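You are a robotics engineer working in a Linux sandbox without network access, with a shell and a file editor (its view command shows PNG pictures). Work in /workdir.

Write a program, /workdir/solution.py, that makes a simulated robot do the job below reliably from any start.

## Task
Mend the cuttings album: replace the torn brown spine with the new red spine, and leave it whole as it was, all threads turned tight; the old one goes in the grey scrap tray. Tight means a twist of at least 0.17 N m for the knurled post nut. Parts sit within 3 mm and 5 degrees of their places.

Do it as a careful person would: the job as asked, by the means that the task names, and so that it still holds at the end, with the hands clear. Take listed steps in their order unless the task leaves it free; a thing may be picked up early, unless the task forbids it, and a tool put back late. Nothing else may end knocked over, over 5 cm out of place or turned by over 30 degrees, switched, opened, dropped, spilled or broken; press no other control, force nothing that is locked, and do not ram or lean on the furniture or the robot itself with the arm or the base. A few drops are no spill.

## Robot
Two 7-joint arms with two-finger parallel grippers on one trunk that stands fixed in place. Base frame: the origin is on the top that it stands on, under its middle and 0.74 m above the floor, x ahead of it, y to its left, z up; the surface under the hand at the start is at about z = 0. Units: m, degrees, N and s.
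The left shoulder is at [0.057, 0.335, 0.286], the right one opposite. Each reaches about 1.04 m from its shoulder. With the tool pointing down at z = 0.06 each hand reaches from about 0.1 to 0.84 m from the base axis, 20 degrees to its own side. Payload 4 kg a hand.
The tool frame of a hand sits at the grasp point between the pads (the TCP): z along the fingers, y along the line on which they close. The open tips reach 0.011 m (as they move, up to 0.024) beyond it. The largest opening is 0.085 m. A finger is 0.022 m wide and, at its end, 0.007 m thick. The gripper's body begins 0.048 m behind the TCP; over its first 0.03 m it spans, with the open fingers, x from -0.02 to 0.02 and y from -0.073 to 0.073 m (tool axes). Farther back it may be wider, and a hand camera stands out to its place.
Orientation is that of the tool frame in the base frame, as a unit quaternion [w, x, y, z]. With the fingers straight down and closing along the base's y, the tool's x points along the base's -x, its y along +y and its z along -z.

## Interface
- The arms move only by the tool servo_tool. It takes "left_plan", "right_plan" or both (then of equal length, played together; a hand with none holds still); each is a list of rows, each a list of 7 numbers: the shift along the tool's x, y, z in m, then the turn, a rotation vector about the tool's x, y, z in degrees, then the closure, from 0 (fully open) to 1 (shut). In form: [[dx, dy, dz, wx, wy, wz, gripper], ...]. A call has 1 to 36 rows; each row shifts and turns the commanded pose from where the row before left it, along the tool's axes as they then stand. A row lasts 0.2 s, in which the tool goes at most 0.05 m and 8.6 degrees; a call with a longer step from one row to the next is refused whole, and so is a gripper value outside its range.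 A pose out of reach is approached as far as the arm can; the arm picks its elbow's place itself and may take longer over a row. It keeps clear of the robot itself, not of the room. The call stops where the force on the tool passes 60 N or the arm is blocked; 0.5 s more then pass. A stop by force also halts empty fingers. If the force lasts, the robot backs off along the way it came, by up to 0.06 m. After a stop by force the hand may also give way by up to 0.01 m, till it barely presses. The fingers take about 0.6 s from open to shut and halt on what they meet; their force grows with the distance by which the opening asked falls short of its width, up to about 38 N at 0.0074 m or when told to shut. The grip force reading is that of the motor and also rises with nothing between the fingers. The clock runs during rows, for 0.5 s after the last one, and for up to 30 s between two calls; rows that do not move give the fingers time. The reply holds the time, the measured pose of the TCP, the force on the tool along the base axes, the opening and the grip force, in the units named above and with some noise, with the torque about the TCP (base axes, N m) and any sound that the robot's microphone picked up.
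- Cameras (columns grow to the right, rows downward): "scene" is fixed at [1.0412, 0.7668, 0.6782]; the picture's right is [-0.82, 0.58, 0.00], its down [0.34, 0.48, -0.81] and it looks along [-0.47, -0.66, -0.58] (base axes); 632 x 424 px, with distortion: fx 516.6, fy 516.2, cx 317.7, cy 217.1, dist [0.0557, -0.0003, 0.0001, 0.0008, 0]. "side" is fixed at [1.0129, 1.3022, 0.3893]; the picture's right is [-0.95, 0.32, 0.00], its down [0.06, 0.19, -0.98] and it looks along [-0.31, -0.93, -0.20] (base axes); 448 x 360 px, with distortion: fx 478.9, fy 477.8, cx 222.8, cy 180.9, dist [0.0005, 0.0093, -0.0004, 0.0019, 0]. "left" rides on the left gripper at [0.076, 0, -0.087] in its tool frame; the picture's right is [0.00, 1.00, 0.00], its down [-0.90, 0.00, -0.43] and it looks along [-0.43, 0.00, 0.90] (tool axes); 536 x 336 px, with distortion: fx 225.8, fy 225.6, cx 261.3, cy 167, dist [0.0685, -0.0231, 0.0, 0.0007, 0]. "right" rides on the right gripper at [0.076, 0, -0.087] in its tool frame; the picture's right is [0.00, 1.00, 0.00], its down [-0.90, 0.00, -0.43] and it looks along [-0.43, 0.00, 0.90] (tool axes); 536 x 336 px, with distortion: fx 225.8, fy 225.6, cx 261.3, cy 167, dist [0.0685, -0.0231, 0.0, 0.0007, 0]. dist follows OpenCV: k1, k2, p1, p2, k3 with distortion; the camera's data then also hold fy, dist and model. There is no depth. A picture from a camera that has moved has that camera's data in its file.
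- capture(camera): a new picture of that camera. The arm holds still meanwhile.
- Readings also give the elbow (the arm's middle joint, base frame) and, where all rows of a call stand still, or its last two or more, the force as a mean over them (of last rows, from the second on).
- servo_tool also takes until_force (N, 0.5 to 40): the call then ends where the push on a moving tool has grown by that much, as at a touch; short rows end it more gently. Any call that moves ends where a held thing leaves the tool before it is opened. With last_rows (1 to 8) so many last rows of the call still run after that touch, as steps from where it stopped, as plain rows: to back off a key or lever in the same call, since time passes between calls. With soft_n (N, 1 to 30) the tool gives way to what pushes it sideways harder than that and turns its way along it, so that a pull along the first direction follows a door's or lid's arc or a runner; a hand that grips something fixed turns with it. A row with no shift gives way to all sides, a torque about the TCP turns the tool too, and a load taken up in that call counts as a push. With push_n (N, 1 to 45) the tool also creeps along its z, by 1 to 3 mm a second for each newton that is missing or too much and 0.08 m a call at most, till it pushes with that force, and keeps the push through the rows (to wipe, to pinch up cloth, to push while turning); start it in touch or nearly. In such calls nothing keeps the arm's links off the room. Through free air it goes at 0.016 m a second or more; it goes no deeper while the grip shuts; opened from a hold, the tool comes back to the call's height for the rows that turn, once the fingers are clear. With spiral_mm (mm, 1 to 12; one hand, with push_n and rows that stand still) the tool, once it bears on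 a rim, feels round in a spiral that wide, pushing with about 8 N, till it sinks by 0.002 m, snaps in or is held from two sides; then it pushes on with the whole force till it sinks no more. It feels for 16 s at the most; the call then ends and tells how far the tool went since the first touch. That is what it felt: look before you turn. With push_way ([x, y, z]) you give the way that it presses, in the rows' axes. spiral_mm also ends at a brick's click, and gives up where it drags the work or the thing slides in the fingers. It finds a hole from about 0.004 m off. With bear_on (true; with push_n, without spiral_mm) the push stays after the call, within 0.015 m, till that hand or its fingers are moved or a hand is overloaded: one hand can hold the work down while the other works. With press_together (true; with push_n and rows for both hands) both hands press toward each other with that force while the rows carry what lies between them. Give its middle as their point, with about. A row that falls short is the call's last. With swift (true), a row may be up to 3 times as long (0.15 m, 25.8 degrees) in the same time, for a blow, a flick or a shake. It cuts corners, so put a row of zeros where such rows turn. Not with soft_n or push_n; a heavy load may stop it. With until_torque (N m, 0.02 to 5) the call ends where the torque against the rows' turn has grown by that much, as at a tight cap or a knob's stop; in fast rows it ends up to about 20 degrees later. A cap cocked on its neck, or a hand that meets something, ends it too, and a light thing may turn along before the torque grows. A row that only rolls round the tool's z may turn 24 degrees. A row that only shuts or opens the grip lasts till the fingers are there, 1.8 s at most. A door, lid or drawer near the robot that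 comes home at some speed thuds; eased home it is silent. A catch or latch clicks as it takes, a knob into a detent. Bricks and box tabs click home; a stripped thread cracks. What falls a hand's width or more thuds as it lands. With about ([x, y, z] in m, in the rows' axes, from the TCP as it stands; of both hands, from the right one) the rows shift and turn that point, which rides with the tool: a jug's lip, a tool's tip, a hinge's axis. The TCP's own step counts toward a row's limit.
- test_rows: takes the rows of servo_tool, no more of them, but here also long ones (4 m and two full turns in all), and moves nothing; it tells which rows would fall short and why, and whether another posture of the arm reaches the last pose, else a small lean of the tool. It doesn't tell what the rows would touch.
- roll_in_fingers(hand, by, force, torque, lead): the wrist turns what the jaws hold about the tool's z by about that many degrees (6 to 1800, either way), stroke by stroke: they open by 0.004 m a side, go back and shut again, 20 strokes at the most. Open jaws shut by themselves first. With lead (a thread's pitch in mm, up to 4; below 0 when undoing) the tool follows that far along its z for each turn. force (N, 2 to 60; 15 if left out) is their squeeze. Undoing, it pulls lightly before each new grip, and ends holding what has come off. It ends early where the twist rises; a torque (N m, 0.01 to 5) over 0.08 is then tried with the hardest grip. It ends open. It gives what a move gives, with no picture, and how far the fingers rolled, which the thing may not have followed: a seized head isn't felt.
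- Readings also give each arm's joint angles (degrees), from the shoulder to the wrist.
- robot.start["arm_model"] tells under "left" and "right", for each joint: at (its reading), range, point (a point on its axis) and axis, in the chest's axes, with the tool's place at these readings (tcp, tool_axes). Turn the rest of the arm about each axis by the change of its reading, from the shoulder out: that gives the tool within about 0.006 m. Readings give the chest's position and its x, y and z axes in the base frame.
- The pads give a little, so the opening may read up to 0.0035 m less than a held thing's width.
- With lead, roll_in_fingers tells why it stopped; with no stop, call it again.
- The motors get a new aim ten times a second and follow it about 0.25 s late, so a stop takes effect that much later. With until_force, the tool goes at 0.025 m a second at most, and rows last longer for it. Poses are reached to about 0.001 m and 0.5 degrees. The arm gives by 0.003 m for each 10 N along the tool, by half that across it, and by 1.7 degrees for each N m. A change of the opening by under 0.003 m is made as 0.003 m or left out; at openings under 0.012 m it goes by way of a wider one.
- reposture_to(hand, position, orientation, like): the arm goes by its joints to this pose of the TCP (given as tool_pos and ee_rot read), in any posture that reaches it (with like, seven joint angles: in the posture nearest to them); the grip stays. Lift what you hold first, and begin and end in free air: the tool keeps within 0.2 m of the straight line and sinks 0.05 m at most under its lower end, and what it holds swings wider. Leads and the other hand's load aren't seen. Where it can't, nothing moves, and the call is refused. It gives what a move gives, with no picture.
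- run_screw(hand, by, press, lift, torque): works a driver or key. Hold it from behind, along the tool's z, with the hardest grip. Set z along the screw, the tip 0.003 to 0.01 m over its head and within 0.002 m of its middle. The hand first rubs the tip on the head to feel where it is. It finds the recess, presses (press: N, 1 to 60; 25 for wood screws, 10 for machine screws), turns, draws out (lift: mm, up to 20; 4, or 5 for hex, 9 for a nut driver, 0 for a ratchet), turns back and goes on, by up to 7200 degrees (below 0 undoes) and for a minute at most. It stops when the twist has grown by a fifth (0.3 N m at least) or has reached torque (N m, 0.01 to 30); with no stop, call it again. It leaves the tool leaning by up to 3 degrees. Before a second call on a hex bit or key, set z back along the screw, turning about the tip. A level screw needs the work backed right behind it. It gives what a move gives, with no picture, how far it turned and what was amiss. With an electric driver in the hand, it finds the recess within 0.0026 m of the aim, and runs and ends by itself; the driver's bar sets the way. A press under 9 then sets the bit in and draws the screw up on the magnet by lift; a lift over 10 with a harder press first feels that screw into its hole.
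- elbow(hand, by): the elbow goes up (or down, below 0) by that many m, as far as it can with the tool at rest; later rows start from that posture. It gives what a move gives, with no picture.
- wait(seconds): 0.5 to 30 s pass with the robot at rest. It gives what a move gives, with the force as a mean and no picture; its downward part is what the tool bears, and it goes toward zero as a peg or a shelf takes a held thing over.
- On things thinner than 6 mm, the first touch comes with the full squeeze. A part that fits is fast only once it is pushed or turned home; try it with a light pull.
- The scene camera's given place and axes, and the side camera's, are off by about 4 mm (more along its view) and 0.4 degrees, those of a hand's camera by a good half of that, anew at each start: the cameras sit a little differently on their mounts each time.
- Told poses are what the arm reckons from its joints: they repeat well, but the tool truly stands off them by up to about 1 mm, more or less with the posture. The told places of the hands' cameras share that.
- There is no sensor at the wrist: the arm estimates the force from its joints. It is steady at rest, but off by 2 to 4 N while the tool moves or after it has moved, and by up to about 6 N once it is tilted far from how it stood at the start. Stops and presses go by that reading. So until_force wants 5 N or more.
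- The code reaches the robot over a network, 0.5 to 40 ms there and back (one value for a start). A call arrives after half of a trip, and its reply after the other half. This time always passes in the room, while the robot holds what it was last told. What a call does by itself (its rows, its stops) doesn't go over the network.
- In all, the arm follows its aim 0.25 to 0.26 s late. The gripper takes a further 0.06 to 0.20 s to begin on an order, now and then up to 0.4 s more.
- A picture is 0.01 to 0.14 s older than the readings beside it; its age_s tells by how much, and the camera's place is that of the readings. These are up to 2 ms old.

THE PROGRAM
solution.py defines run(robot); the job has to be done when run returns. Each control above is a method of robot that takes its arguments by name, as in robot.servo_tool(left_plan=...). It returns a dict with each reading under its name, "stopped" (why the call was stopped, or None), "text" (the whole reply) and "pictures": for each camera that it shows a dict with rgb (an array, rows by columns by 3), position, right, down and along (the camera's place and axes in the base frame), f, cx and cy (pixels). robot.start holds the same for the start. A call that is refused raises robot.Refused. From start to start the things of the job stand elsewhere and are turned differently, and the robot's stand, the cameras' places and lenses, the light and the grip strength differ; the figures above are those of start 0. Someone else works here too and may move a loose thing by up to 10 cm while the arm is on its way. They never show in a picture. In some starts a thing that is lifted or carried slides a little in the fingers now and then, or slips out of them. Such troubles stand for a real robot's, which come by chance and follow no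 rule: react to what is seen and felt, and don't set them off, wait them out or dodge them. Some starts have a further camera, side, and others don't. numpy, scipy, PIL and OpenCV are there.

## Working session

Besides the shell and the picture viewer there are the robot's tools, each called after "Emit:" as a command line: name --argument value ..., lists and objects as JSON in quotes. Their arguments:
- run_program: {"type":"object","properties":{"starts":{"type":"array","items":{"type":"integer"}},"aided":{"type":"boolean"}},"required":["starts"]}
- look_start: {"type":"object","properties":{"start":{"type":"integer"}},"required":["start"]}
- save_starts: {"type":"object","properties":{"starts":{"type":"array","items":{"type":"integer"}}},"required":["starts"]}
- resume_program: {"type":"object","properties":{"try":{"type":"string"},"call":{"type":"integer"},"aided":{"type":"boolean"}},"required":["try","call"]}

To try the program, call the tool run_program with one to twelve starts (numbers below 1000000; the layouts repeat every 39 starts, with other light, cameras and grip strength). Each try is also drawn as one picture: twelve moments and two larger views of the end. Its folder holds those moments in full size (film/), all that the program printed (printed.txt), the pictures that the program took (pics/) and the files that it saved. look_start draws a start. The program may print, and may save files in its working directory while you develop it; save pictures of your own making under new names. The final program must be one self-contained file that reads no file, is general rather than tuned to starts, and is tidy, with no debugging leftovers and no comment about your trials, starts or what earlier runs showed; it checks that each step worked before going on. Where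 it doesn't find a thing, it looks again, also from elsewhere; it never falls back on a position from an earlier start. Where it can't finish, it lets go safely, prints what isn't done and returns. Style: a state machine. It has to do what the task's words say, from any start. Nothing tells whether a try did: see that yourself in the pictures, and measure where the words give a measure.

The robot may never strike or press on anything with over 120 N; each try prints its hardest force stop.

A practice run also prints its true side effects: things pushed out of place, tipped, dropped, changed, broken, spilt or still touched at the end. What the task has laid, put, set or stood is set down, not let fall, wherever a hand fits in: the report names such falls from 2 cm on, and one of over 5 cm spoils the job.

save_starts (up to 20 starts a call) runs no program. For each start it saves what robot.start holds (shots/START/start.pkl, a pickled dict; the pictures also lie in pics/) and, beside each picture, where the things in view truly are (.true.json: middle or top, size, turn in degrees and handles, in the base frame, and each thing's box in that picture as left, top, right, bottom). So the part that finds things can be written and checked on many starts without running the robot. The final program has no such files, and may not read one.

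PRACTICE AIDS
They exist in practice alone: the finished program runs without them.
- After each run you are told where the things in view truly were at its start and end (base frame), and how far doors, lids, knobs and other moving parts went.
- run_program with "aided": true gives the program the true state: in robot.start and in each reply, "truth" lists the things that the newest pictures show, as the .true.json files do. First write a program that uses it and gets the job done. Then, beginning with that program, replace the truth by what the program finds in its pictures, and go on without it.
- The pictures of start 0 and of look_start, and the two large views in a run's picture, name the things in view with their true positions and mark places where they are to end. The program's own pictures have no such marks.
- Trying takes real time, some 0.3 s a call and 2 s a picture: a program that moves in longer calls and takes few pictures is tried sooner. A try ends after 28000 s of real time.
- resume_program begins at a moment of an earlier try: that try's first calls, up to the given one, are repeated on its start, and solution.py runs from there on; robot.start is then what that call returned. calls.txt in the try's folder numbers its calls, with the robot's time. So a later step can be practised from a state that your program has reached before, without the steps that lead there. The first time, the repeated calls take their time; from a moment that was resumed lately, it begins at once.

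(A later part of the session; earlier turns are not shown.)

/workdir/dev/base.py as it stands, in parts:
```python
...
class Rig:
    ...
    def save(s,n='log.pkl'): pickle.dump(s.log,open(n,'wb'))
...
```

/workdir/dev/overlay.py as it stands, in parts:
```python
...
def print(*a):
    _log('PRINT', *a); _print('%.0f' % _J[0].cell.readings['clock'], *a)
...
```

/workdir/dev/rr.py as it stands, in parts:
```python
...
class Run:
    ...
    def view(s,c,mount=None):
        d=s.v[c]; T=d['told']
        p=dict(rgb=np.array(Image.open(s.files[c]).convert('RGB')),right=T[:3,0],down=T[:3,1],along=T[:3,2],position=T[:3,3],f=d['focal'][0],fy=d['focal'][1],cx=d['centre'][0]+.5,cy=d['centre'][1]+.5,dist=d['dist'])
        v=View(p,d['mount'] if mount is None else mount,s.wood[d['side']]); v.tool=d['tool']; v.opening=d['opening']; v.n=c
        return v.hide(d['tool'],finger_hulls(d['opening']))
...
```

```bash
cd /workdir; awk '$1>600' runs/029_start192/log.txt | cut -c1-170 | awk '!/ fit[0-9]/ || NR%3==0' | head -80; awk '$2>660 && $2<800' runs/029_start192/moves.txt | cut -c1-190 | tail -32
```

```text
 600.1 #225   identify clamp bar True seat 611.3 -13.4 54.0 y81.8 p0.0 r0.0 cpu4
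 600.1 #225 LIFT_BAR
 600.1 #225   plan clamp bar left (0, 0, 0)
 609.9 #236    fit108 album loose 1.00 d 0.2 -0.1 -0.3 y-0.0 p0.0 r0.0
 609.9 #236   around clamp bar -0.6 0.0 0.0 y0.2 p0.0 r0.2
 614.7 #240    fit112 bar hand 0.99 d -0.0 -0.2 0.3 y0.0 p0.8 r-0.5
 614.7 #240   held clamp bar True 0.6 -0.2 -17.1 y0.0 p0.8 r-0.5 w17.9
 620.5 #246   held clamp bar True 0.5 -0.1 -17.8 y-0.1 p0.2 r-0.3 w17.9
 624.3 #249    servo l  stopped in row 7 (left hand): the force on the tool changed by as much z57.7 w17.9 F [-0.4, -0.2, -2.1] J3,7 -15 49
 624.3 #249   lowered True 0.3 -0.5 -0.1 y0.3 p-0.0 r0.1
 624.3 #249   release clamp bar park
 626.7 #252    fit120 bar park 1.00 d 0.0 -0.8 -0.3 y0.3 p0.0 r0.0
 626.7 #252 LIFT_STRIP
 626.7 #252   plan packing strip left (0, 0, 0)
 629.6 #256    fit123 album loose 1.00 d 0.2 -0.1 -0.5 y0.0 p0.0 r0.0
 637.5 #264   around packing strip -0.6 0.4 -0.3 y0.4 p0.2 r0.3
 640.6 #267   SLIDE packing strip 2.2
 643.7 #268    servo l  stopped in row 14 (left hand): the held thing left the tool; the comma z93.7 w17.7 F [-0.8, 1.3, -1.5] J3,7 -15 59
 643.7 #268 PRINT Trouble while taking the packing strip off: the packing strip slipped out of the fingers.
 643.7 #268 RECOVER
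 643.7 #268   release packing strip lost
 655.7 #280   identify album True loose 611.0 -13.5 0.0 y81.8 p0.0 r0.0 cpu5
 667.2 #291    fit138 strip lost 0.14 d 21.0 6.5 -2.3 y2.2 p-1.5 r-8.5
 667.2 #291    fit141 strip lost 0.32 d -6.7 -6.7 11.1 y0.5 p0.3 r7.0
 667.2 #291    fit144 strip lost 0.35 d 7.5 3.2 -11.6 y0.5 p0.5 r-16.4
 667.2 #291    fit147 strip lost 0.45 d 23.5 -0.9 0.6 y0.9 p0.3 r-0.5
 667.2 #291   identify packing strip False lost 610.5 -13.4 75.0 y82.1 p0.2 r0.2 cpu7
 699.3 #318    fit162 strip lost 0.37 d -2.6 -0.1 5.6 y-0.3 p0.3 r1.3
 699.3 #318    fit165 strip lost 0.43 d 19.1 -0.2 3.2 y-0.1 p0.7 r-21.1
 699.3 #318    fit168 strip lost 0.31 d 11.4 -3.3 11.1 y0.8 p-6.0 r6.4
 699.3 #318   identify packing strip False lost 610.5 -13.4 75.0 y82.1 p0.2 r0.2 cpu9
 713.4 #329    fit174 strip lost 0.36 d 0.9 -0.9 -4.5 y-0.3 p0.4 r2.7
 713.4 #329    fit177 strip lost 0.41 d -2.5 -0.1 1.3 y-0.3 p0.1 r0.2
 713.4 #329    fit180 strip lost 0.40 d -6.7 1.3 4.7 y-1.5 p-2.6 r-1.3
 713.4 #329   identify packing strip False lost 610.5 -13.4 75.0 y82.1 p0.2 r0.2 cpu10
 716.4 #330 PRINT Trouble while clearing the hand after trouble: the left arm did not get through: it fell short.
 716.4 #330 RECOVER
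 719.9 #333 PRINT Trouble while clearing the hand after trouble: the left arm did not get through: it fell short.
 719.9 #333 RECOVER
 730.5 #343   identify album True loose 611.1 -13.5 0.0 y81.8 p0.0 r0.0 cpu11
 741.0 #353    fit191 strip lost 0.33 d -7.2 1.5 3.7 y-0.3 p0.2 r7.1
 741.0 #353    fit194 strip lost 0.07 d -25.1 0.1 -0.4 y-0.0 p0.2 r0.2
 741.0 #353    fit197 strip lost 0.27 d 24.7 2.0 3.6 y2.9 p0.1 r0.9
 741.0 #353    fit200 strip lost 0.50 d -23.3 -5.2 -1.3 y1.7 p-0.5 r-0.0
 741.0 #353    fit203 strip lost 0.13 d 25.0 0.1 1.3 y0.6 p-0.1 r0.5
 741.0 #353   identify packing strip False lost 610.5 -13.4 75.0 y82.1 p0.2 r0.2 cpu13
 772.6 #379    fit218 strip lost 0.43 d -2.6 2.6 -0.9 y-0.1 p0.7 r-8.7
 772.6 #379    fit221 strip lost 0.32 d 7.9 1.2 -3.5 y0.4 p-4.4 r-2.8
 772.6 #379    fit224 strip lost 0.40 d -13.5 2.8 1.1 y-5.0 p4.9 r-15.4
 772.6 #379   identify packing strip False lost 610.5 -13.4 75.0 y82.1 p0.2 r0.2 cpu15
 787.3 #391    fit230 strip lost 0.42 d 5.1 0.8 1.6 y-0.4 p0.1 r-5.4
 787.3 #391    fit233 strip lost 0.35 d -3.9 0.1 1.1 y-4.3 p-2.0 r-1.0
 787.3 #391    fit236 strip lost 0.39 d -12.3 -1.4 -9.5 y-0.2 p8.8 r6.3
 787.3 #391   identify packing strip False lost 610.5 -13.4 75.0 y82.1 p0.2 r0.2 cpu16
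 792.7 #395 PRINT Trouble while clearing the hand after trouble: servo_tool was refused: row 1 steps farther than a row can; nothing moved.
 792.7 #395 RECOVER
 795.0 #397    servo l  stopped in row 4 (left hand): the arm was blocked (hand on the other a z328.2 w39.5 F [-0.4, 0.1, -1.4] J3,7 16 -47
 795.0 #397 PRINT Trouble while clearing the hand after trouble: the left arm did not get through: stopped in row 4 (left hand): the arm was blocked (hand on the other ar
 795.0 #397 RECOVER
 797.6 #399    servo l  stopped in row 4 (left hand): the arm was blocked (hand on the other a z324.6 w39.5 F [-1.8, 0.5, -1.3] J3,7 18 -46
 797.6 #399 PRINT Trouble while clearing the hand after trouble: the left arm did not get through: stopped in row 4 (left hand): the arm was blocked (hand on the other ar
 797.6 #399 RECOVER
 800.0 #401    servo l  stopped in row 3 (left hand): the arm was blocked (hand on the other a z320.3 w39.5 F [-0.6, -1.0, -0.2] J3,7 19 -46
 800.0 #401 PRINT Trouble while clearing the hand after trouble: the left arm did not get through: stopped in row 3 (left hand): the arm was blocked (hand on the other ar
 800.0 #401 RECOVER
 802.3 #403    servo l  stopped in row 3 (left hand): the arm was blocked (hand on the other a z315.7 w39.5 F [-0.9, -0.6, -1.3] J3,7 22 -45
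 802.3 #403 PRINT Trouble while clearing the hand after trouble: the left arm did not get through: stopped in row 3 (left hand): the arm was blocked (hand on the other ar
 802.3 #403 RECOVER
 804.2 #405 PRINT Trouble while clearing the hand after trouble: the left arm did not get through: it fell short.
 804.2 #405 GIVE_UP
 804.2 #405 PRINT Not done: taking the packing strip off; putting the brown spine in the tray; fitting the red spine; putting the packing strip back; putting the clamp ba
 813.5 #412 END
360 753.3 servo l n4 | 600.1 9.7 328.7 y111.9 p0.0 r0.0 | e -0.1 -0.1 1.3 y0.2 p0.0 r0.0 | J [ 30  51  -5  23   4 106  36] el [0.35 0.17 0.55] F [0.5, 0.5, -0.5] w39.5 ["left joints allow a 
361 754.7 servo l n4 | 609.6 19.2 330.2 y82.3 p0.1 r-0.1 | e -0.1 0.1 -0.2 y-0.2 p0.1 r0.1 | J [ 28  52  -8  20   7 107  67] el [0.36 0.18 0.54] F [-1.9, 0.1, -0.7] w39.5 ["left joints allow
363 756.4 servo l n5 | 534.6 163.1 331.2 y92.4 p-0.1 r-0.1 | e 0.3 0.1 -1.0 y0.0 p-0.2 r-0.0 | J [16 27 -7 67  3 86 66] el [0.24 0.28 0.66] F [0.8, -0.4, -1.7] w39.5 ["left joints allow a tu
364 758.2 servo l n6 | 438.5 347.3 331.2 y119.2 p-0.1 r-0.1 | e -0.8 0.5 -0.5 y-0.2 p-0.0 r0.1 | J [-1 10  2 92  0 79 64] el [0.13 0.34 0.7 ] F [0.4, 0.2, -0.4] w39.5 ["left joints allow a t
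365 759.9 servo l n5 | 361.0 500.2 330.4 y140.8 p-0.0 r-0.1 | e 0.7 -0.8 -0.2 y0.4 p-0.0 r0.1 | J [-17   5  14  97  -1  78  70] el [0.09 0.35 0.7 ] F [0.5, 0.8, -0.6] w39.5 ["left joints all
366 760.6 servo l n1 | 361.0 499.4 329.6 y141.6 p0.0 r0.0 | e 1.2 -0.2 0.4 y-0.3 p0.0 r0.0 | J [-17   5  14  97  -1  78  70] el [0.09 0.35 0.7 ] F [0.1, 1.2, -0.3] w39.5 ["left joints allow 
370 762.6 servo l n5 | 332.5 334.1 330.5 y110.2 p0.0 r0.0 | e 0.7 0.9 -0.9 y0.2 p0.0 r0.0 | J [ -2  -5  -1 107   0  78  71] el [0.03 0.33 0.7 ] F [-0.3, 0.9, -0.3] w39.5 ["left joints allow 
371 764.2 servo l n5 | 305.3 171.0 329.0 y79.4 p0.1 r0.2 | e -0.2 -0.1 0.6 y-0.2 p0.1 r-0.2 | J [ 14  -1 -18 104  -1  78  69] el [0.05 0.34 0.71] F [-0.2, 2.1, -1.2] w39.5 ["left joints allo
372 765.8 servo l n5 | 296.4 117.1 330.2 y116.1 p0.2 r0.1 | e -0.2 -0.5 -0.8 y-0.3 p0.2 r0.0 | J [ 19   2 -23 100   1  78  22] el [0.08 0.33 0.71] F [-1.0, 1.8, -0.7] w39.5 ["left joints all
373 767.1 servo l n4 | 288.2 73.1 329.5 y144.5 p-0.2 r0.1 | e -0.2 0.5 0.2 y0.4 p-0.3 r0.0 | J [ 26   6 -25  96   3  78 -16] el [0.1  0.32 0.7 ] F [0.2, 1.0, -0.7] w39.5 ["left joints allow 
374 768.4 servo l n4 | 281.6 30.4 330.4 y174.2 p0.1 r-0.0 | e 0.3 -0.5 -0.4 y-0.2 p0.1 r0.0 | J [ 33  10 -24  92   4  79 -52] el [0.12 0.3  0.7 ] F [-0.4, 0.8, -0.9] w39.5 ["left joints allo
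376 770.0 servo l n5 | 277.6 26.7 330.0 y139.3 p0.1 r-0.0 | e 0.3 -0.2 0.4 y0.2 p0.0 r0.0 | J [ 30  11 -29  92   5  79 -19] el [0.13 0.3  0.7 ] F [-0.7, 0.8, -0.6] w39.5 ["left joints allow 
377 771.3 servo l n4 | 273.3 24.2 330.9 y112.0 p0.2 r-0.1 | e -0.4 0.3 -0.5 y-0.3 p0.2 r0.1 | J [ 28  11 -33  92   6  79   7] el [0.13 0.3  0.7 ] F [-0.1, -0.7, -1.5] w39.5 ["left joints all
378 772.6 servo l n4 | 270.3 20.5 330.4 y83.7 p-0.2 r0.0 | e 0.5 -0.1 0.0 y0.3 p-0.2 r-0.0 | J [ 26  12 -37  91   7  79  33] el [0.14 0.3  0.7 ] F [-0.7, 1.0, 0.2] w39.5 ["left joints allow 
380 775.5 servo l n4 | 255.3 -87.8 330.7 y74.8 p-0.3 r0.2 | e 0.5 -0.6 -0.3 y-0.3 p-0.1 r-0.2 | J [ 41  26 -38  75  16  85  27] el [0.2  0.22 0.67] F [-0.3, 1.0, -0.2] w39.5 ["left joints al
381 776.7 elbow l n0 | 255.3 -87.0 331.1 y74.8 p-0.1 r0.1 | e  | J [ 47  23 -28  76  11  84  31] el [0.18 0.22 0.67] F [-0.3, 0.5, -0.5] w39.5 ['left hand out of reach, approached as far as 
382 778.4 servo l n6 | 251.4 -111.9 330.2 y32.3 p0.0 r0.0 | e -0.2 0.3 0.5 y0.1 p0.0 r0.0 | J [ 46  28 -36  71  16  86  68] el [0.2  0.2  0.66] F [-0.1, 1.2, -0.2] w39.5 ["left joints allow 
383 779.6 elbow l n0 | 251.3 -111.7 330.1 y32.4 p0.0 r0.0 | e  | J [ 52  26 -24  72  10  85  73] el [0.18 0.19 0.67] F [0.0, 0.7, -0.4] w39.5 ['left hand out of reach, approached as far as t
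384 781.1 servo l n5 | 248.9 -133.8 329.8 y-3.1 p0.1 r-0.1 | e -0.7 -0.5 0.6 y0.1 p0.1 r0.1 | J [ 50  30 -32  67  15  87 104] el [0.2  0.18 0.65] F [-0.6, 1.4, -0.7] w39.5 ["left joints allo
385 782.3 elbow l n0 | 248.5 -133.9 329.9 y-3.0 p0.1 r-0.1 | e  | J [ 56  28 -20  67   9  86 108] el [0.17 0.17 0.66] F [-0.3, 0.9, -0.5] w39.5 ['left hand out of reach, approached as far as
387 783.9 servo l n5 | 253.0 -122.4 330.4 y31.6 p0.1 r0.0 | e -0.1 -0.1 -0.5 y0.1 p0.0 r-0.1 | J [ 59  26 -13  69   6  85  77] el [0.16 0.18 0.66] F [-0.3, -0.4, 0.4] w39.5 ["left joints all
388 785.2 servo l n4 | 256.1 -112.2 329.6 y59.1 p0.1 r0.1 | e -0.7 0.6 0.4 y0.2 p0.1 r-0.1 | J [61 24 -8 71  3 84 52] el [0.15 0.18 0.67] F [-1.5, -0.7, -1.3] w39.5 ["left joints allow a tur
389 786.6 servo l n4 | 250.9 -107.4 331.1 y84.5 p-0.2 r-2.2 | e 4.0 8.7 -1.1 y2.5 p-0.2 r2.2 | J [67 22 -1 74  2 83 27] el [0.13 0.18 0.67] F [-13.3, -0.3, 0.4] w39.5 ["left joints allow a t
390 787.3 servo l n1 | 254.9 -105.5 331.0 y85.2 p0.2 r-1.1 | e 1.9 4.8 -1.0 y1.8 p0.2 r1.1 | J [66 22 -1 74  1 83 28] el [0.13 0.18 0.68] F [-22.3, -1.8, 0.8] w39.5 ["left joints allow a tur
392 790.4 servo l n6 | 190.2 -170.3 332.6 y127.4 p-1.4 r2.0 | e 11.2 -14.8 -1.6 y-4.4 p-1.4 r-2.0 | J [ 77  29   6  63  -5  89 -19] el [0.11 0.13 0.65] F [-1.7, 2.2, 0.8] w39.5 ["left joints
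393 791.1 servo l n1 | 172.3 -169.0 330.6 y123.1 p-0.6 r0.4 | e 0.3 -0.5 -0.6 y-0.1 p-0.6 r-0.4 | J [ 79  28   5  65  -3  88 -18] el [0.1  0.14 0.66] F [0.0, -0.8, -0.2] w39.5 ["left joints 
395 792.7 servo l n5 | 163.9 -188.2 329.1 y155.8 p-0.6 r-1.5 | e -3.2 4.8 1.5 y1.9 p-0.2 r1.8 | J [ 84  32  11  59  -5  91 -51] el [0.09 0.11 0.64] F [-4.4, -10.9, -0.8] w39.5 ["left joints 
396 793.4 servo l n1 | 164.2 -188.1 329.0 y155.8 p-0.6 r-1.5 | e 0.2 -0.2 0.1 y0.0 p0.0 r0.0 | J [ 84  32  11  59  -5  91 -50] el [0.09 0.11 0.64] F [-4.1, -10.8, -0.8] w39.5 ["left joints a
397 795.0 servo l n4 | 201.3 -169.5 328.2 y158.9 p-1.4 r-2.6 | e -66.1 50.4 0.1 y10.3 p-0.6 r1.3 | J [ 82  32  16  60  -8  92 -47] el [0.09 0.11 0.64] F [-0.4, 0.1, -1.4] w39.5 ["left joints
398 795.8 servo l n1 | 198.6 -170.1 327.0 y160.2 p-3.0 r-0.3 | e -2.3 1.6 1.2 y-1.2 p-1.6 r-2.4 | J [ 81  31  16  62 -10  90 -48] el [0.1  0.12 0.65] F [-0.6, 0.3, -0.3] w39.5 ["left joints 
399 797.6 servo l n4 | 244.1 -152.0 324.6 y162.9 p-0.1 r-2.2 | e -50.8 39.2 4.8 y9.6 p2.9 r2.4 | J [ 80  30  18  63  -8  89 -46] el [0.1  0.12 0.65] F [-1.8, 0.5, -1.3] w39.5 ["left joints a
400 798.3 servo l n1 | 244.9 -151.8 324.9 y163.9 p-1.0 r-1.1 | e 0.7 -0.4 -0.3 y-1.0 p-0.9 r-1.1 | J [ 79  30  18  63  -9  89 -46] el [0.11 0.12 0.65] F [-0.7, 0.4, -1.1] w39.5 ["left joints
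```

```bash
cd /workdir; cat > tmp/c3.py <<'EOF'
exec(open('/workdir/dev/rr.py').read())
def crop(name,calls):
    r=Run(name); out=[]
    for c in calls:
        v=r.view(c); out.append(v.rgb.astype(np.uint8))
    return out
r=Run('029_start192'); print(r.rec[138][2]['views'],[t for k,c,t in r.rec if k=='truth' and c==291][0])
a=crop('029_start192',r.rec[138][2]['views'])
r=Run('029_start199'); i=[i for i,x in enumerate(r.rec) if x[0]=='fit' and x[2]['shape']=='STRIP' and len(x[2]['views'])==2][0]
b=crop('029_start199',r.rec[i][2]['views'])
Image.fromarray(np.vstack([np.hstack(a),np.hstack(b)])).resize((1608,1008),Image.LANCZOS).save('tmp/c3.png')
EOF
python3 tmp/c3.py | cut -c1-1800; awk '$1>755 && $1<875' runs/029_start199/log.txt | cut -c1-150 | grep -v ' fit[0-9]* album'
```

```text
[286, 291] [{'name': 'green album block', 'centre': [0.546, -0.004, 0.03], 'size': [0.24, 0.17, 0.06], 'yaw': 82.0, 'tilt': 0, 'foot_top_z': [0.0, 0.06]}, {'name': 'new red spine', 'centre': [0.433, 0.348, 0.022], 'size': [0.24, 0.044, 0.034], 'yaw': -99.0, 'tilt': 15, 'foot_top_z': [0.0, 0.044]}, {'name': 'packing strip', 'centre': [0.603, -0.012, 0.053], 'size': [0.22, 0.026, 0.006], 'yaw': 82.0, 'tilt': 74, 'foot_top_z': [0.04, 0.067]}, {'name': 'brass clamp bar', 'centre': [0.482, 0.005, 0.036], 'size': [0.21, 0.018, 0.008], 'yaw': 82.0, 'tilt': 0, 'foot_top_z': [0.032, 0.04]}, {'name': 'knurled post nut', 'centre': [0.505, -0.086, 0.037], 'size': [0.025, 0.025, 0.01], 'yaw': 67.0, 'tilt': 0, 'foot_top_z': [0.032, 0.042]}, {'name': 'knurled post nut', 'centre': [0.528, 0.085, 0.037], 'size': [0.025, 0.025, 0.01], 'yaw': 82.0, 'tilt': 0, 'foot_top_z': [0.032, 0.042]}, {'name': 'torn brown spine', 'centre': [0.614, -0.014, 0.023], 'size': [0.24, 0.044, 0.034], 'yaw': 82.0, 'tilt': 0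, 'foot_top_z': [0.006, 0.04]}, {'name': 'grey scrap tray', 'top': [0.501, -0.325, 0.004], 'size': [0.28, 0.086], 'yaw': 93.0}, {'name': 'grey scrap tray', 'centre': [0.501, -0.325, 0.015], 'size': [0.29, 0.095, 0.03], 'yaw': 93.0, 'tilt': 0, 'foot_top_z': [0.0, 0.03]}, {'name': 'small yellow t-shirt', 'centre': [0.252, -0.503, 0.043], 'corners': [[0.155, -0.435, 0.014], [0.199, -0.575, 0.016], [0.349, -0.569, 0.017], [0.316, -0.428, 0.021]], 'top_z': 0.133, 'own_corners': [[0.315, -0.515, 0.007], [0.236, -0.528, 0.007], [0.229, -0.435, 0.026], [0.307, -0.56, 0.006]], 'lies_open': 0.15, 'neck': [0.161, -0.449, 0.006]}, {'name': 'album leaflet', 'centre': [0.182, -0.026, 0.133], 'size': [0.42, 0.193, 0.265], 'yaw': 87.0, 'tilt': 0, 'foot_top_z': [0.0, 0.265]}, {'name': 'small linen hamper', 
 763.5 #357   around packing strip -0.2 0.3 0.3 y0.2 p-0.1 r-0.1
 765.1 #359   SLIDE packing strip 2.1
 770.3 #362    fit188 strip hand 0.99 d 0.1 0.2 -2.1 y-0.1 p0.3 r0.1
 770.3 #362   held packing strip True 0.2 0.2 -21.4 y-0.1 p0.3 r0.1 w26.0
 771.9 #364    servo l  stopped in row 2 (left hand): the held thing left the tool; the comman z98.5 w17.2 F [-1.0, 0.8, 0.9] J3,7 -11 71
 771.9 #364 PRINT Trouble while putting the packing strip back: the packing strip slipped out of the fingers.
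 771.9 #364 RECOVER
 771.9 #364   release packing strip lost
 784.6 #376   identify album True loose 557.0 88.0 0.0 y75.5 p0.0 r0.0 cpu7
 795.0 #386    fit198 strip lost 0.00 d 5.7 5.2 -3.8 y-0.3 p-0.5 r1.1
 795.0 #386    fit199 strip lost 0.09 d -14.7 2.3 6.2 y-0.2 p-0.0 r-3.8
 795.0 #386    fit200 strip lost 0.26 d 20.8 13.1 -5.3 y0.2 p0.8 r-18.4
 795.0 #386    fit201 strip lost 0.00 d 9.4 0.0 -1.1 y0.0 p0.5 r0.0
 795.0 #386    fit202 strip lost 0.07 d -2.4 0.6 -1.8 y0.3 p0.9 r-0.7
 795.0 #386    fit203 strip lost 1.00 d 0.7 0.7 -1.3 y0.5 p-0.2 r-0.1
 795.0 #386   identify packing strip True loose 523.6 96.4 36.7 y75.5 p-0.2 r-0.1 cpu9
 795.0 #386 FIT_STRIP
 795.0 #386   plan packing strip left (0, 0, 0)
 797.8 #389    fit207 strip loose 1.00 d -0.0 -0.5 1.8 y-0.0 p-0.5 r0.0
 805.9 #396    servo l  stopped in row 9 (left hand): the force on the tool changed by as much z63.2 w38.0 F [3.3, 2.5, 2.3] J3,7 -11 68
 809.7 #399   plan packing strip left (0, 0, 0.04)
 812.0 #403    fit211 strip loose 1.00 d 0.0 0.0 -0.4 y0.0 p1.0 r-0.0
 819.9 #410    servo l  stopped in row 8 (left hand): the force on the tool changed by as much z62.9 w38.0 F [0.3, -0.6, 2.9] J3,7 -12 73
 822.4 #412    servo l  stopped in row 4 (left hand): the force on the tool changed by as much z63.5 w30.8 F [0.6, 2.1, 3.0] J3,7 -12 73
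 823.9 #413   plan packing strip left (0, 0, -0.04)
 825.8 #415    fit215 strip loose 1.00 d 0.3 0.1 -0.1 y-0.1 p0.1 r0.2
 834.9 #422    servo l  stopped in row 9 (left hand): the force on the tool changed by as much z62.7 w38.0 F [1.5, -0.5, 1.9] J3,7 -13 64
 838.6 #425   plan packing strip left (0, 0, 0.06)
 841.2 #429    fit219 strip loose 1.00 d -0.4 -0.1 0.3 y0.1 p-0.2 r-0.5
 849.1 #436    servo l  stopped in row 8 (left hand): the force on the tool changed by as much z62.8 w38.0 F [0.3, 0.6, 3.8] J3,7 -14 74
 853.1 #439   plan packing strip left (0, 0, -0.06)
 855.2 #442    fit223 strip loose 1.00 d 1.3 0.2 -0.6 y-0.0 p0.3 r0.1
 863.3 #449    servo l  stopped in row 9 (left hand): the force on the tool changed by as much z62.8 w38.0 F [-0.5, 0.6, 0.2] J3,7 -14 62
 867.0 #452 PRINT Trouble while putting the packing strip back: the fingers do not get down round the packing strip.
 867.0 #452 RECOVER
```

View /workdir/tmp/c3.png

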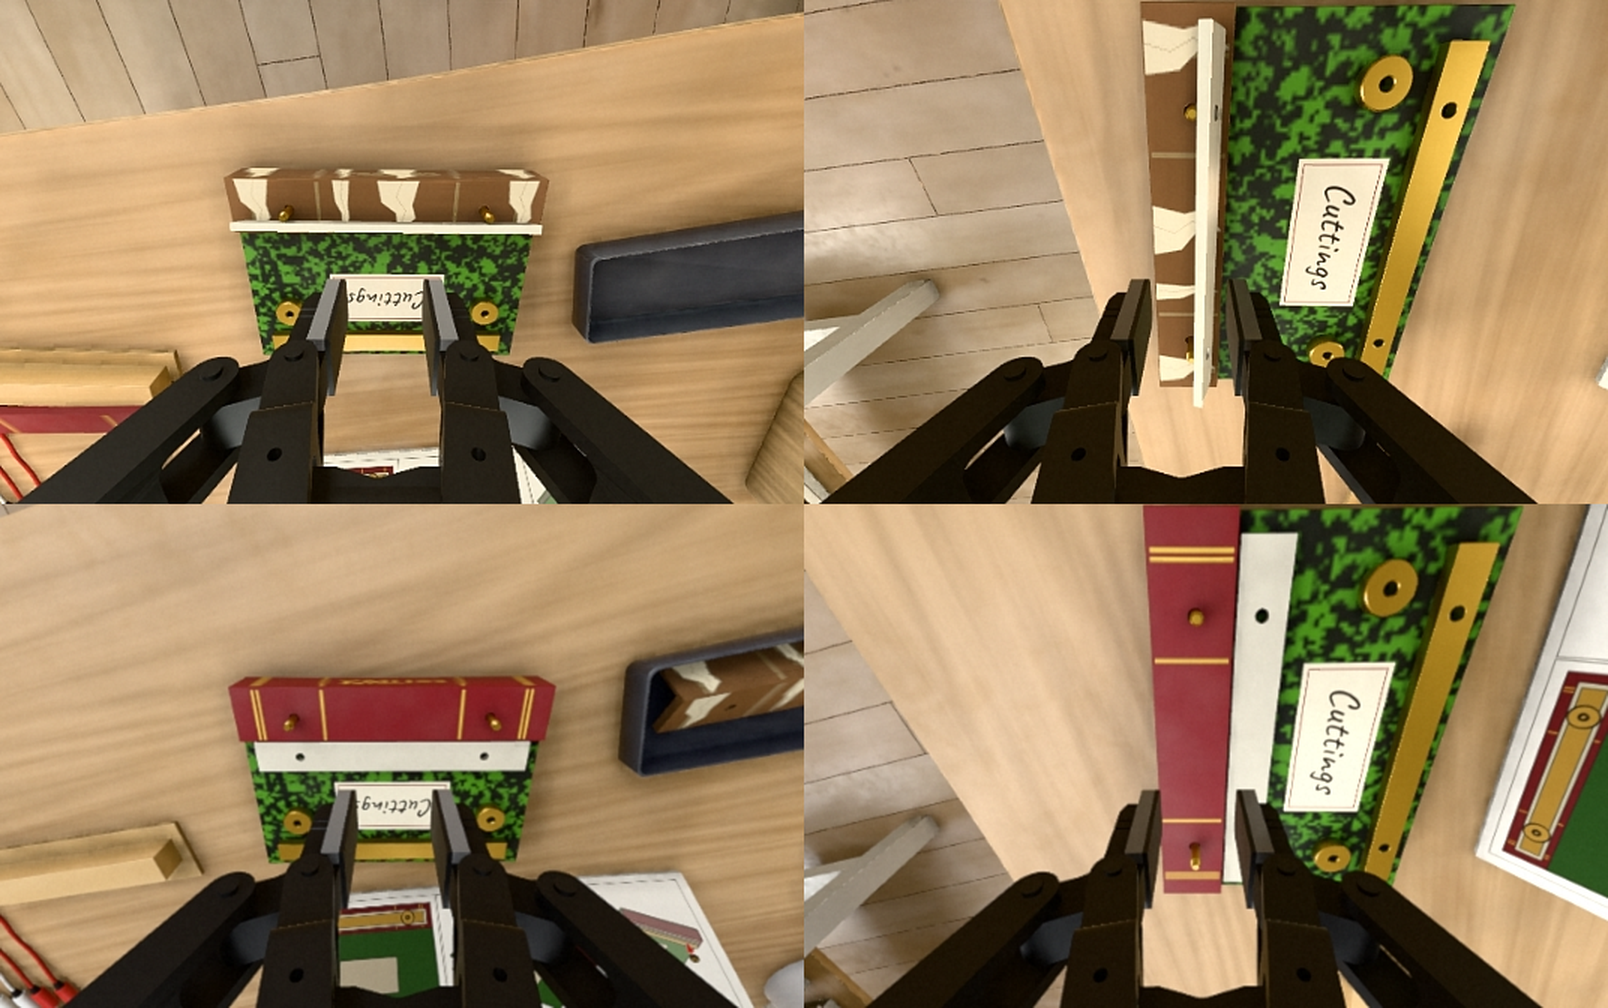

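```bash
cd /workdir; for s in 205 201 202; do echo == $s; sed -n '/DO_UP_NUTS/,$p' runs/029_start$s/log.txt | grep -a -E 'SLIDE|held|lowered|PRINT|roll_|release' | cut -c1-110 | awk '{ if ($3=="held") {if (NR%2==0) print} else print}' | head -42; done; for s in 195 196 200 203 204 207 208; do echo == $s; sed -n '/DO_UP_NUTS/,$p' runs/029_start$s/log.txt | grep -a -E 'SLIDE|lowered|PRINT' | cut -c1-80; done
```

```text
== 205
 812.5 #445   SLIDE post nut 3.1
 817.5 #448   held post nut True -1.9 -0.3 -16.9 y-120.0 p0.0 r0.0 w24.0
 825.8 #461   held post nut True -1.9 -0.3 -16.8 y-120.0 p0.0 r0.0 w24.0
 831.4 #467   lowered True -1.0 -0.3 2.2 y-0.3 p0.1 r-0.0
 852.4 #468    roll_ l 300.0  z87.5 w36.4 F [-1.0, 0.2, -1.3] J3,7 -20 73
 916.4 #473    roll_ l 830.0  z81.4 w37.2 F [-1.0, -0.3, 0.6] J3,7 -51 163
 999.5 #478    roll_ l 840.0  z80.0 w36.4 F [-1.6, 0.7, -0.9] J3,7 -29 79
1013.9 #483    roll_ l 2.0 the twist at the wrist rose to the torque asked for z80.2 w37.2 F [-0.8, 0.7, -1.6]
1037.4 #505   SLIDE post nut 4.0
1046.8 #515   held post nut True -1.3 -0.0 -16.1 y-90.0 p0.0 r0.0 w24.8
1056.8 #528   lowered False -0.4 -1.5 3.1 y0.0 p0.2 r-0.0
1067.7 #543   held post nut True -0.7 -0.3 -18.7 y-90.0 p0.0 r0.0 w24.4
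1074.8 #555   held post nut True -0.8 -0.6 -18.7 y-90.0 p0.0 r0.0 w24.4
1079.1 #562 PRINT Trouble while turning the post nuts tight: the post nut cannot be lined up with the album.
1081.1 #564    servo l  stopped in row 1 (left hand): the held thing left the tool; the comman z105.8 w16.8 F 
1081.1 #564   release post nut lost
1136.0 #599    roll_ l 300.0  z77.9 w37.6 F [-0.6, 0.2, -1.5] J3,7 -21 74
1203.9 #600    roll_ l 610.0  z77.6 w37.2 F [-2.2, -0.2, -0.1] J3,7 -43 129
1286.2 #605    roll_ l 902.0 the twist at the wrist rose to the torque asked for z77.7 w36.4 F [-1.4, -1.1, -2
1332.8 #648 PRINT The album is mended.
== 201
 822.1 #450   SLIDE post nut 3.5
 827.1 #453   held post nut True -0.9 0.1 -15.3 y-105.0 p0.0 r0.0 w24.0
 835.9 #466   held post nut True -1.0 -0.0 -15.4 y-105.0 p0.0 r0.0 w24.0
 841.8 #472   lowered False 1.2 -0.7 2.7 y0.2 p0.3 r-0.0
 847.0 #479   held post nut True 0.1 -0.0 -14.7 y-105.0 p0.0 r0.0 w24.0
 856.5 #491   lowered False -0.4 0.1 4.0 y0.2 p0.0 r0.1
 867.3 #504   lowered False -0.1 0.3 3.9 y0.2 p0.0 r0.1
 876.7 #518   held post nut True 0.0 -0.0 -14.8 y-105.0 p0.0 r0.0 w24.0
 883.2 #529   held post nut True 0.1 -0.1 -14.8 y-105.0 p0.0 r0.0 w24.0
 889.0 #535   lowered False -0.2 -0.7 3.8 y-0.1 p0.0 r-0.0
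 894.8 #543   held post nut True 0.1 -0.1 -14.8 y-105.0 p0.0 r0.0 w24.0
 901.9 #552   lowered False 0.0 -0.5 4.0 y0.0 p0.0 r-0.0
 909.2 #563   held post nut True 0.1 -0.1 -14.8 y-105.0 p0.0 r0.0 w24.0
 915.0 #569   lowered False 0.7 -0.7 3.6 y-0.1 p-0.1 r-0.1
 916.5 #570 PRINT Trouble while turning the post nuts tight: the post nut does not go over the posts.
 924.7 #580   lowered True -0.6 0.4 -0.9 y-0.0 p-0.2 r0.3
 924.7 #580   release post nut park
 948.8 #603   SLIDE post nut 2.0
 959.5 #614   held post nut True -1.4 -0.2 -15.5 y-90.0 p0.0 r0.0 w24.8
 968.4 #626   lowered True 0.4 0.1 1.7 y-0.1 p-0.0 r0.2
 989.5 #627    roll_ l 300.0  z85.5 w37.6 F [-1.1, 0.4, -1.6] J3,7 -21 85
1053.7 #632    roll_ l 830.0  z80.3 w37.6 F [1.9, -0.7, 0.9] J3,7 -55 167
1123.3 #637    roll_ l 697.0  z77.8 w37.6 F [-1.3, 0.8, -1.8] J3,7 -52 147
1149.2 #642    roll_ l 41.0 the twist at the wrist rose to the torque asked for z78.4 w37.6 F [0.9, -0.3, 0.0]
1165.3 #658   SLIDE post nut 4.0
1170.3 #661   held post nut True 0.0 0.2 -18.6 y-75.0 p0.0 r0.0 w24.0
1181.6 #675   lowered False -0.3 -1.0 2.8 y0.1 p0.2 r-0.1
1190.5 #688   held post nut True -1.0 0.0 -16.6 y-75.0 p0.0 r0.0 w24.0
1201.0 #701   lowered False -0.3 -0.8 3.4 y-0.1 p-0.1 r-0.0
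1209.7 #714   held post nut True 1.0 -0.0 -18.0 y-75.0 p0.0 r0.0 w24.0
1217.8 #727   held post nut True 1.0 -0.0 -17.9 y-75.0 p0.0 r0.0 w24.0
1227.2 #739   lowered False -0.2 -0.2 4.7 y-0.0 p0.1 r0.2
1239.2 #753   lowered False -0.4 -1.7 4.6 y-0.1 p-0.2 r-0.5
1247.7 #764    servo l  stopped in row 1 (left hand): the held thing left the tool; the comman z94.2 w15.6 F [
1247.7 #764 PRINT Trouble while turning the post nuts tight: the post nut slipped out of the fingers.
1247.7 #764   release post nut lost
1303.6 #800    roll_ l 300.0  z78.8 w37.6 F [1.0, -1.0, -0.2] J3,7 -29 67
1374.2 #805    roll_ l 646.0  z77.7 w37.2 F [1.0, 1.3, -2.7] J3,7 -52 156
1445.4 #810    roll_ l 730.0  z78.0 w36.8 F [-0.2, 0.5, 0.4] J3,7 -56 164
1473.8 #815    roll_ l 119.0 the twist at the wrist rose to the torque asked for z78.0 w37.2 F [-0.3, 1.4, -2.
1518.7 #857 PRINT The album is mended.
== 202
 795.8 #413   SLIDE post nut 4.5
 800.7 #416   held post nut True -1.9 0.0 -15.9 y-90.0 p0.0 r0.0 w23.9
 811.8 #429   lowered False -0.4 -0.3 4.1 y0.1 p0.2 r-0.5
 820.9 #442   held post nut True -1.9 -0.1 -15.9 y-90.0 p0.0 r0.0 w23.9
 827.2 #448   lowered False 0.8 -0.4 4.1 y0.2 p0.1 r0.0
 832.4 #455   held post nut True -1.8 -0.1 -15.9 y-90.0 p0.0 r0.0 w23.9
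 842.2 #467   lowered False -0.7 -0.6 3.5 y-0.1 p0.0 r-0.0
 851.9 #481   held post nut True -1.9 -0.1 -15.9 y-90.0 p0.0 r0.0 w23.9
 858.1 #487   lowered False -0.4 -0.4 4.2 y0.1 p-0.1 r0.3
 864.1 #495   held post nut True -1.9 -0.2 -15.9 y-90.0 p0.0 r0.0 w23.9
 870.8 #506   held post nut True -1.9 -0.1 -15.9 y-90.0 p0.0 r0.0 w23.9
 876.8 #512   lowered False -0.0 -0.1 4.3 y0.1 p0.1 r0.2
 882.7 #520   held post nut True -1.8 -0.1 -15.9 y-90.0 p0.0 r0.0 w23.9
 888.7 #526   lowered False 0.4 -0.2 3.4 y-0.1 p-0.0 r0.1
 890.2 #527 PRINT Trouble while turning the post nuts tight: the post nut does not go over the posts.
 897.7 #536   lowered True -0.1 0.1 0.9 y0.0 p0.0 r-0.0
 897.7 #536   release post nut park
 928.7 #562   held post nut True -1.0 0.2 -14.6 y-90.0 p0.0 r0.0 w23.9
 938.5 #574   lowered True -1.3 0.7 -0.1 y0.3 p-0.3 r-0.4
 959.2 #575    roll_ l 300.0  z82.4 w37.2 F [1.3, -3.6, 0.1] J3,7 -24 74
1023.2 #580    roll_ l 830.0  z80.0 w37.2 F [1.0, -1.7, 0.6] J3,7 -53 165
1103.5 #585    roll_ l 784.0 the twist at the wrist rose to the torque asked for z77.6 w36.3 F [0.1, -2.5, -1.
1122.6 #602   SLIDE post nut 4.5
1133.2 #613   held post nut True -1.2 -0.4 -17.5 y-75.0 p0.0 r0.0 w24.5
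1138.2 #618   lowered True 0.3 -0.4 1.3 y0.0 p0.2 r0.0
1159.5 #619    roll_ l 300.0  z86.9 w37.2 F [1.1, -1.6, -1.0] J3,7 -29 78
1222.3 #623    roll_ l 810.0  z81.6 w37.2 F [1.3, -2.5, -1.3] J3,7 -47 158
1304.2 #628    roll_ l 810.0 the twist at the wrist rose to the torque asked for z79.7 w36.3 F [1.6, -2.5, -1.
1346.3 #667 PRINT The album is mended.
== 195
 799.5 #423   lowered True 0.3 -0.4 0.0 y0.2 p0.1 r-0.2
1005.6 #460   SLIDE post nut 4.2
1036.8 #501   lowered False 0.0 -0.5 3.0 y0.1 p0.4 r-0.0
1061.9 #534   lowered True -0.4 0.3 0.8 y0.1 p0.4 r-0.0
1268.8 #586 PRINT The album is mended.
== 196
 784.5 #401   SLIDE post nut 3.7
 808.1 #430   lowered False -0.2 -0.4 3.3 y-0.0 p-0.1 r0.1
 818.0 #442   lowered True -0.2 -0.6 0.6 y-0.1 p0.1 r-0.3
1002.7 #473   SLIDE post nut 5.9
1021.4 #496 PRINT Trouble while turning the post nuts tight: the post nut slippe
1299.6 #588 PRINT The album is mended.
== 200
 785.9 #387   SLIDE post nut 5.3
 801.1 #403   lowered True 0.2 0.2 1.4 y0.1 p-0.0 r-0.4
 985.0 #432   SLIDE post nut 6.3
1001.9 #451 PRINT Trouble while turning the post nuts tight: the post nut slippe
1260.0 #540 PRINT The album is mended.
== 203
 857.8 #461   SLIDE post nut 3.9
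 878.3 #485   lowered False 0.4 0.2 3.4 y0.2 p0.1 r-0.1
 892.4 #504   lowered True 0.2 -0.2 0.8 y-0.2 p0.2 r0.2
1078.2 #535   SLIDE post nut 2.8
1092.0 #550   lowered True 0.5 0.4 2.1 y0.0 p-0.3 r0.2
1316.9 #601 PRINT The album is mended.
== 204
1003.1 #571   SLIDE post nut 6.0
1033.8 #613   lowered True 0.4 -0.7 2.4 y-0.1 p0.1 r0.1
1216.1 #641   SLIDE post nut 2.2
1234.6 #663   lowered True -0.3 -0.5 2.2 y-0.0 p0.3 r-0.2
1441.4 #715 PRINT The album is mended.
== 207
 818.4 #421   SLIDE post nut 2.6
 839.8 #445   lowered True 1.2 -0.6 2.2 y0.4 p-0.3 r0.1
1034.3 #484   lowered True 0.0 -0.3 -0.2 y-0.2 p0.1 r0.2
1241.2 #535 PRINT The album is mended.
== 208
1003.2 #573   SLIDE post nut 5.2
1019.1 #589   lowered False -0.0 -0.1 4.5 y-0.0 p0.0 r-0.3
1030.8 #602   lowered False -0.5 -0.2 4.7 y0.2 p-0.3 r-0.0
1042.4 #615   lowered False -0.4 -0.2 4.2 y-0.0 p0.1 r0.2
1053.3 #628 PRINT Trouble while turning the post nuts tight: the post nut slippe
1338.7 #695   SLIDE post nut 3.6
1358.1 #716   lowered True -0.4 -0.8 2.4 y-0.0 p0.1 r-0.1
1572.6 #770 PRINT The album is mended.
```

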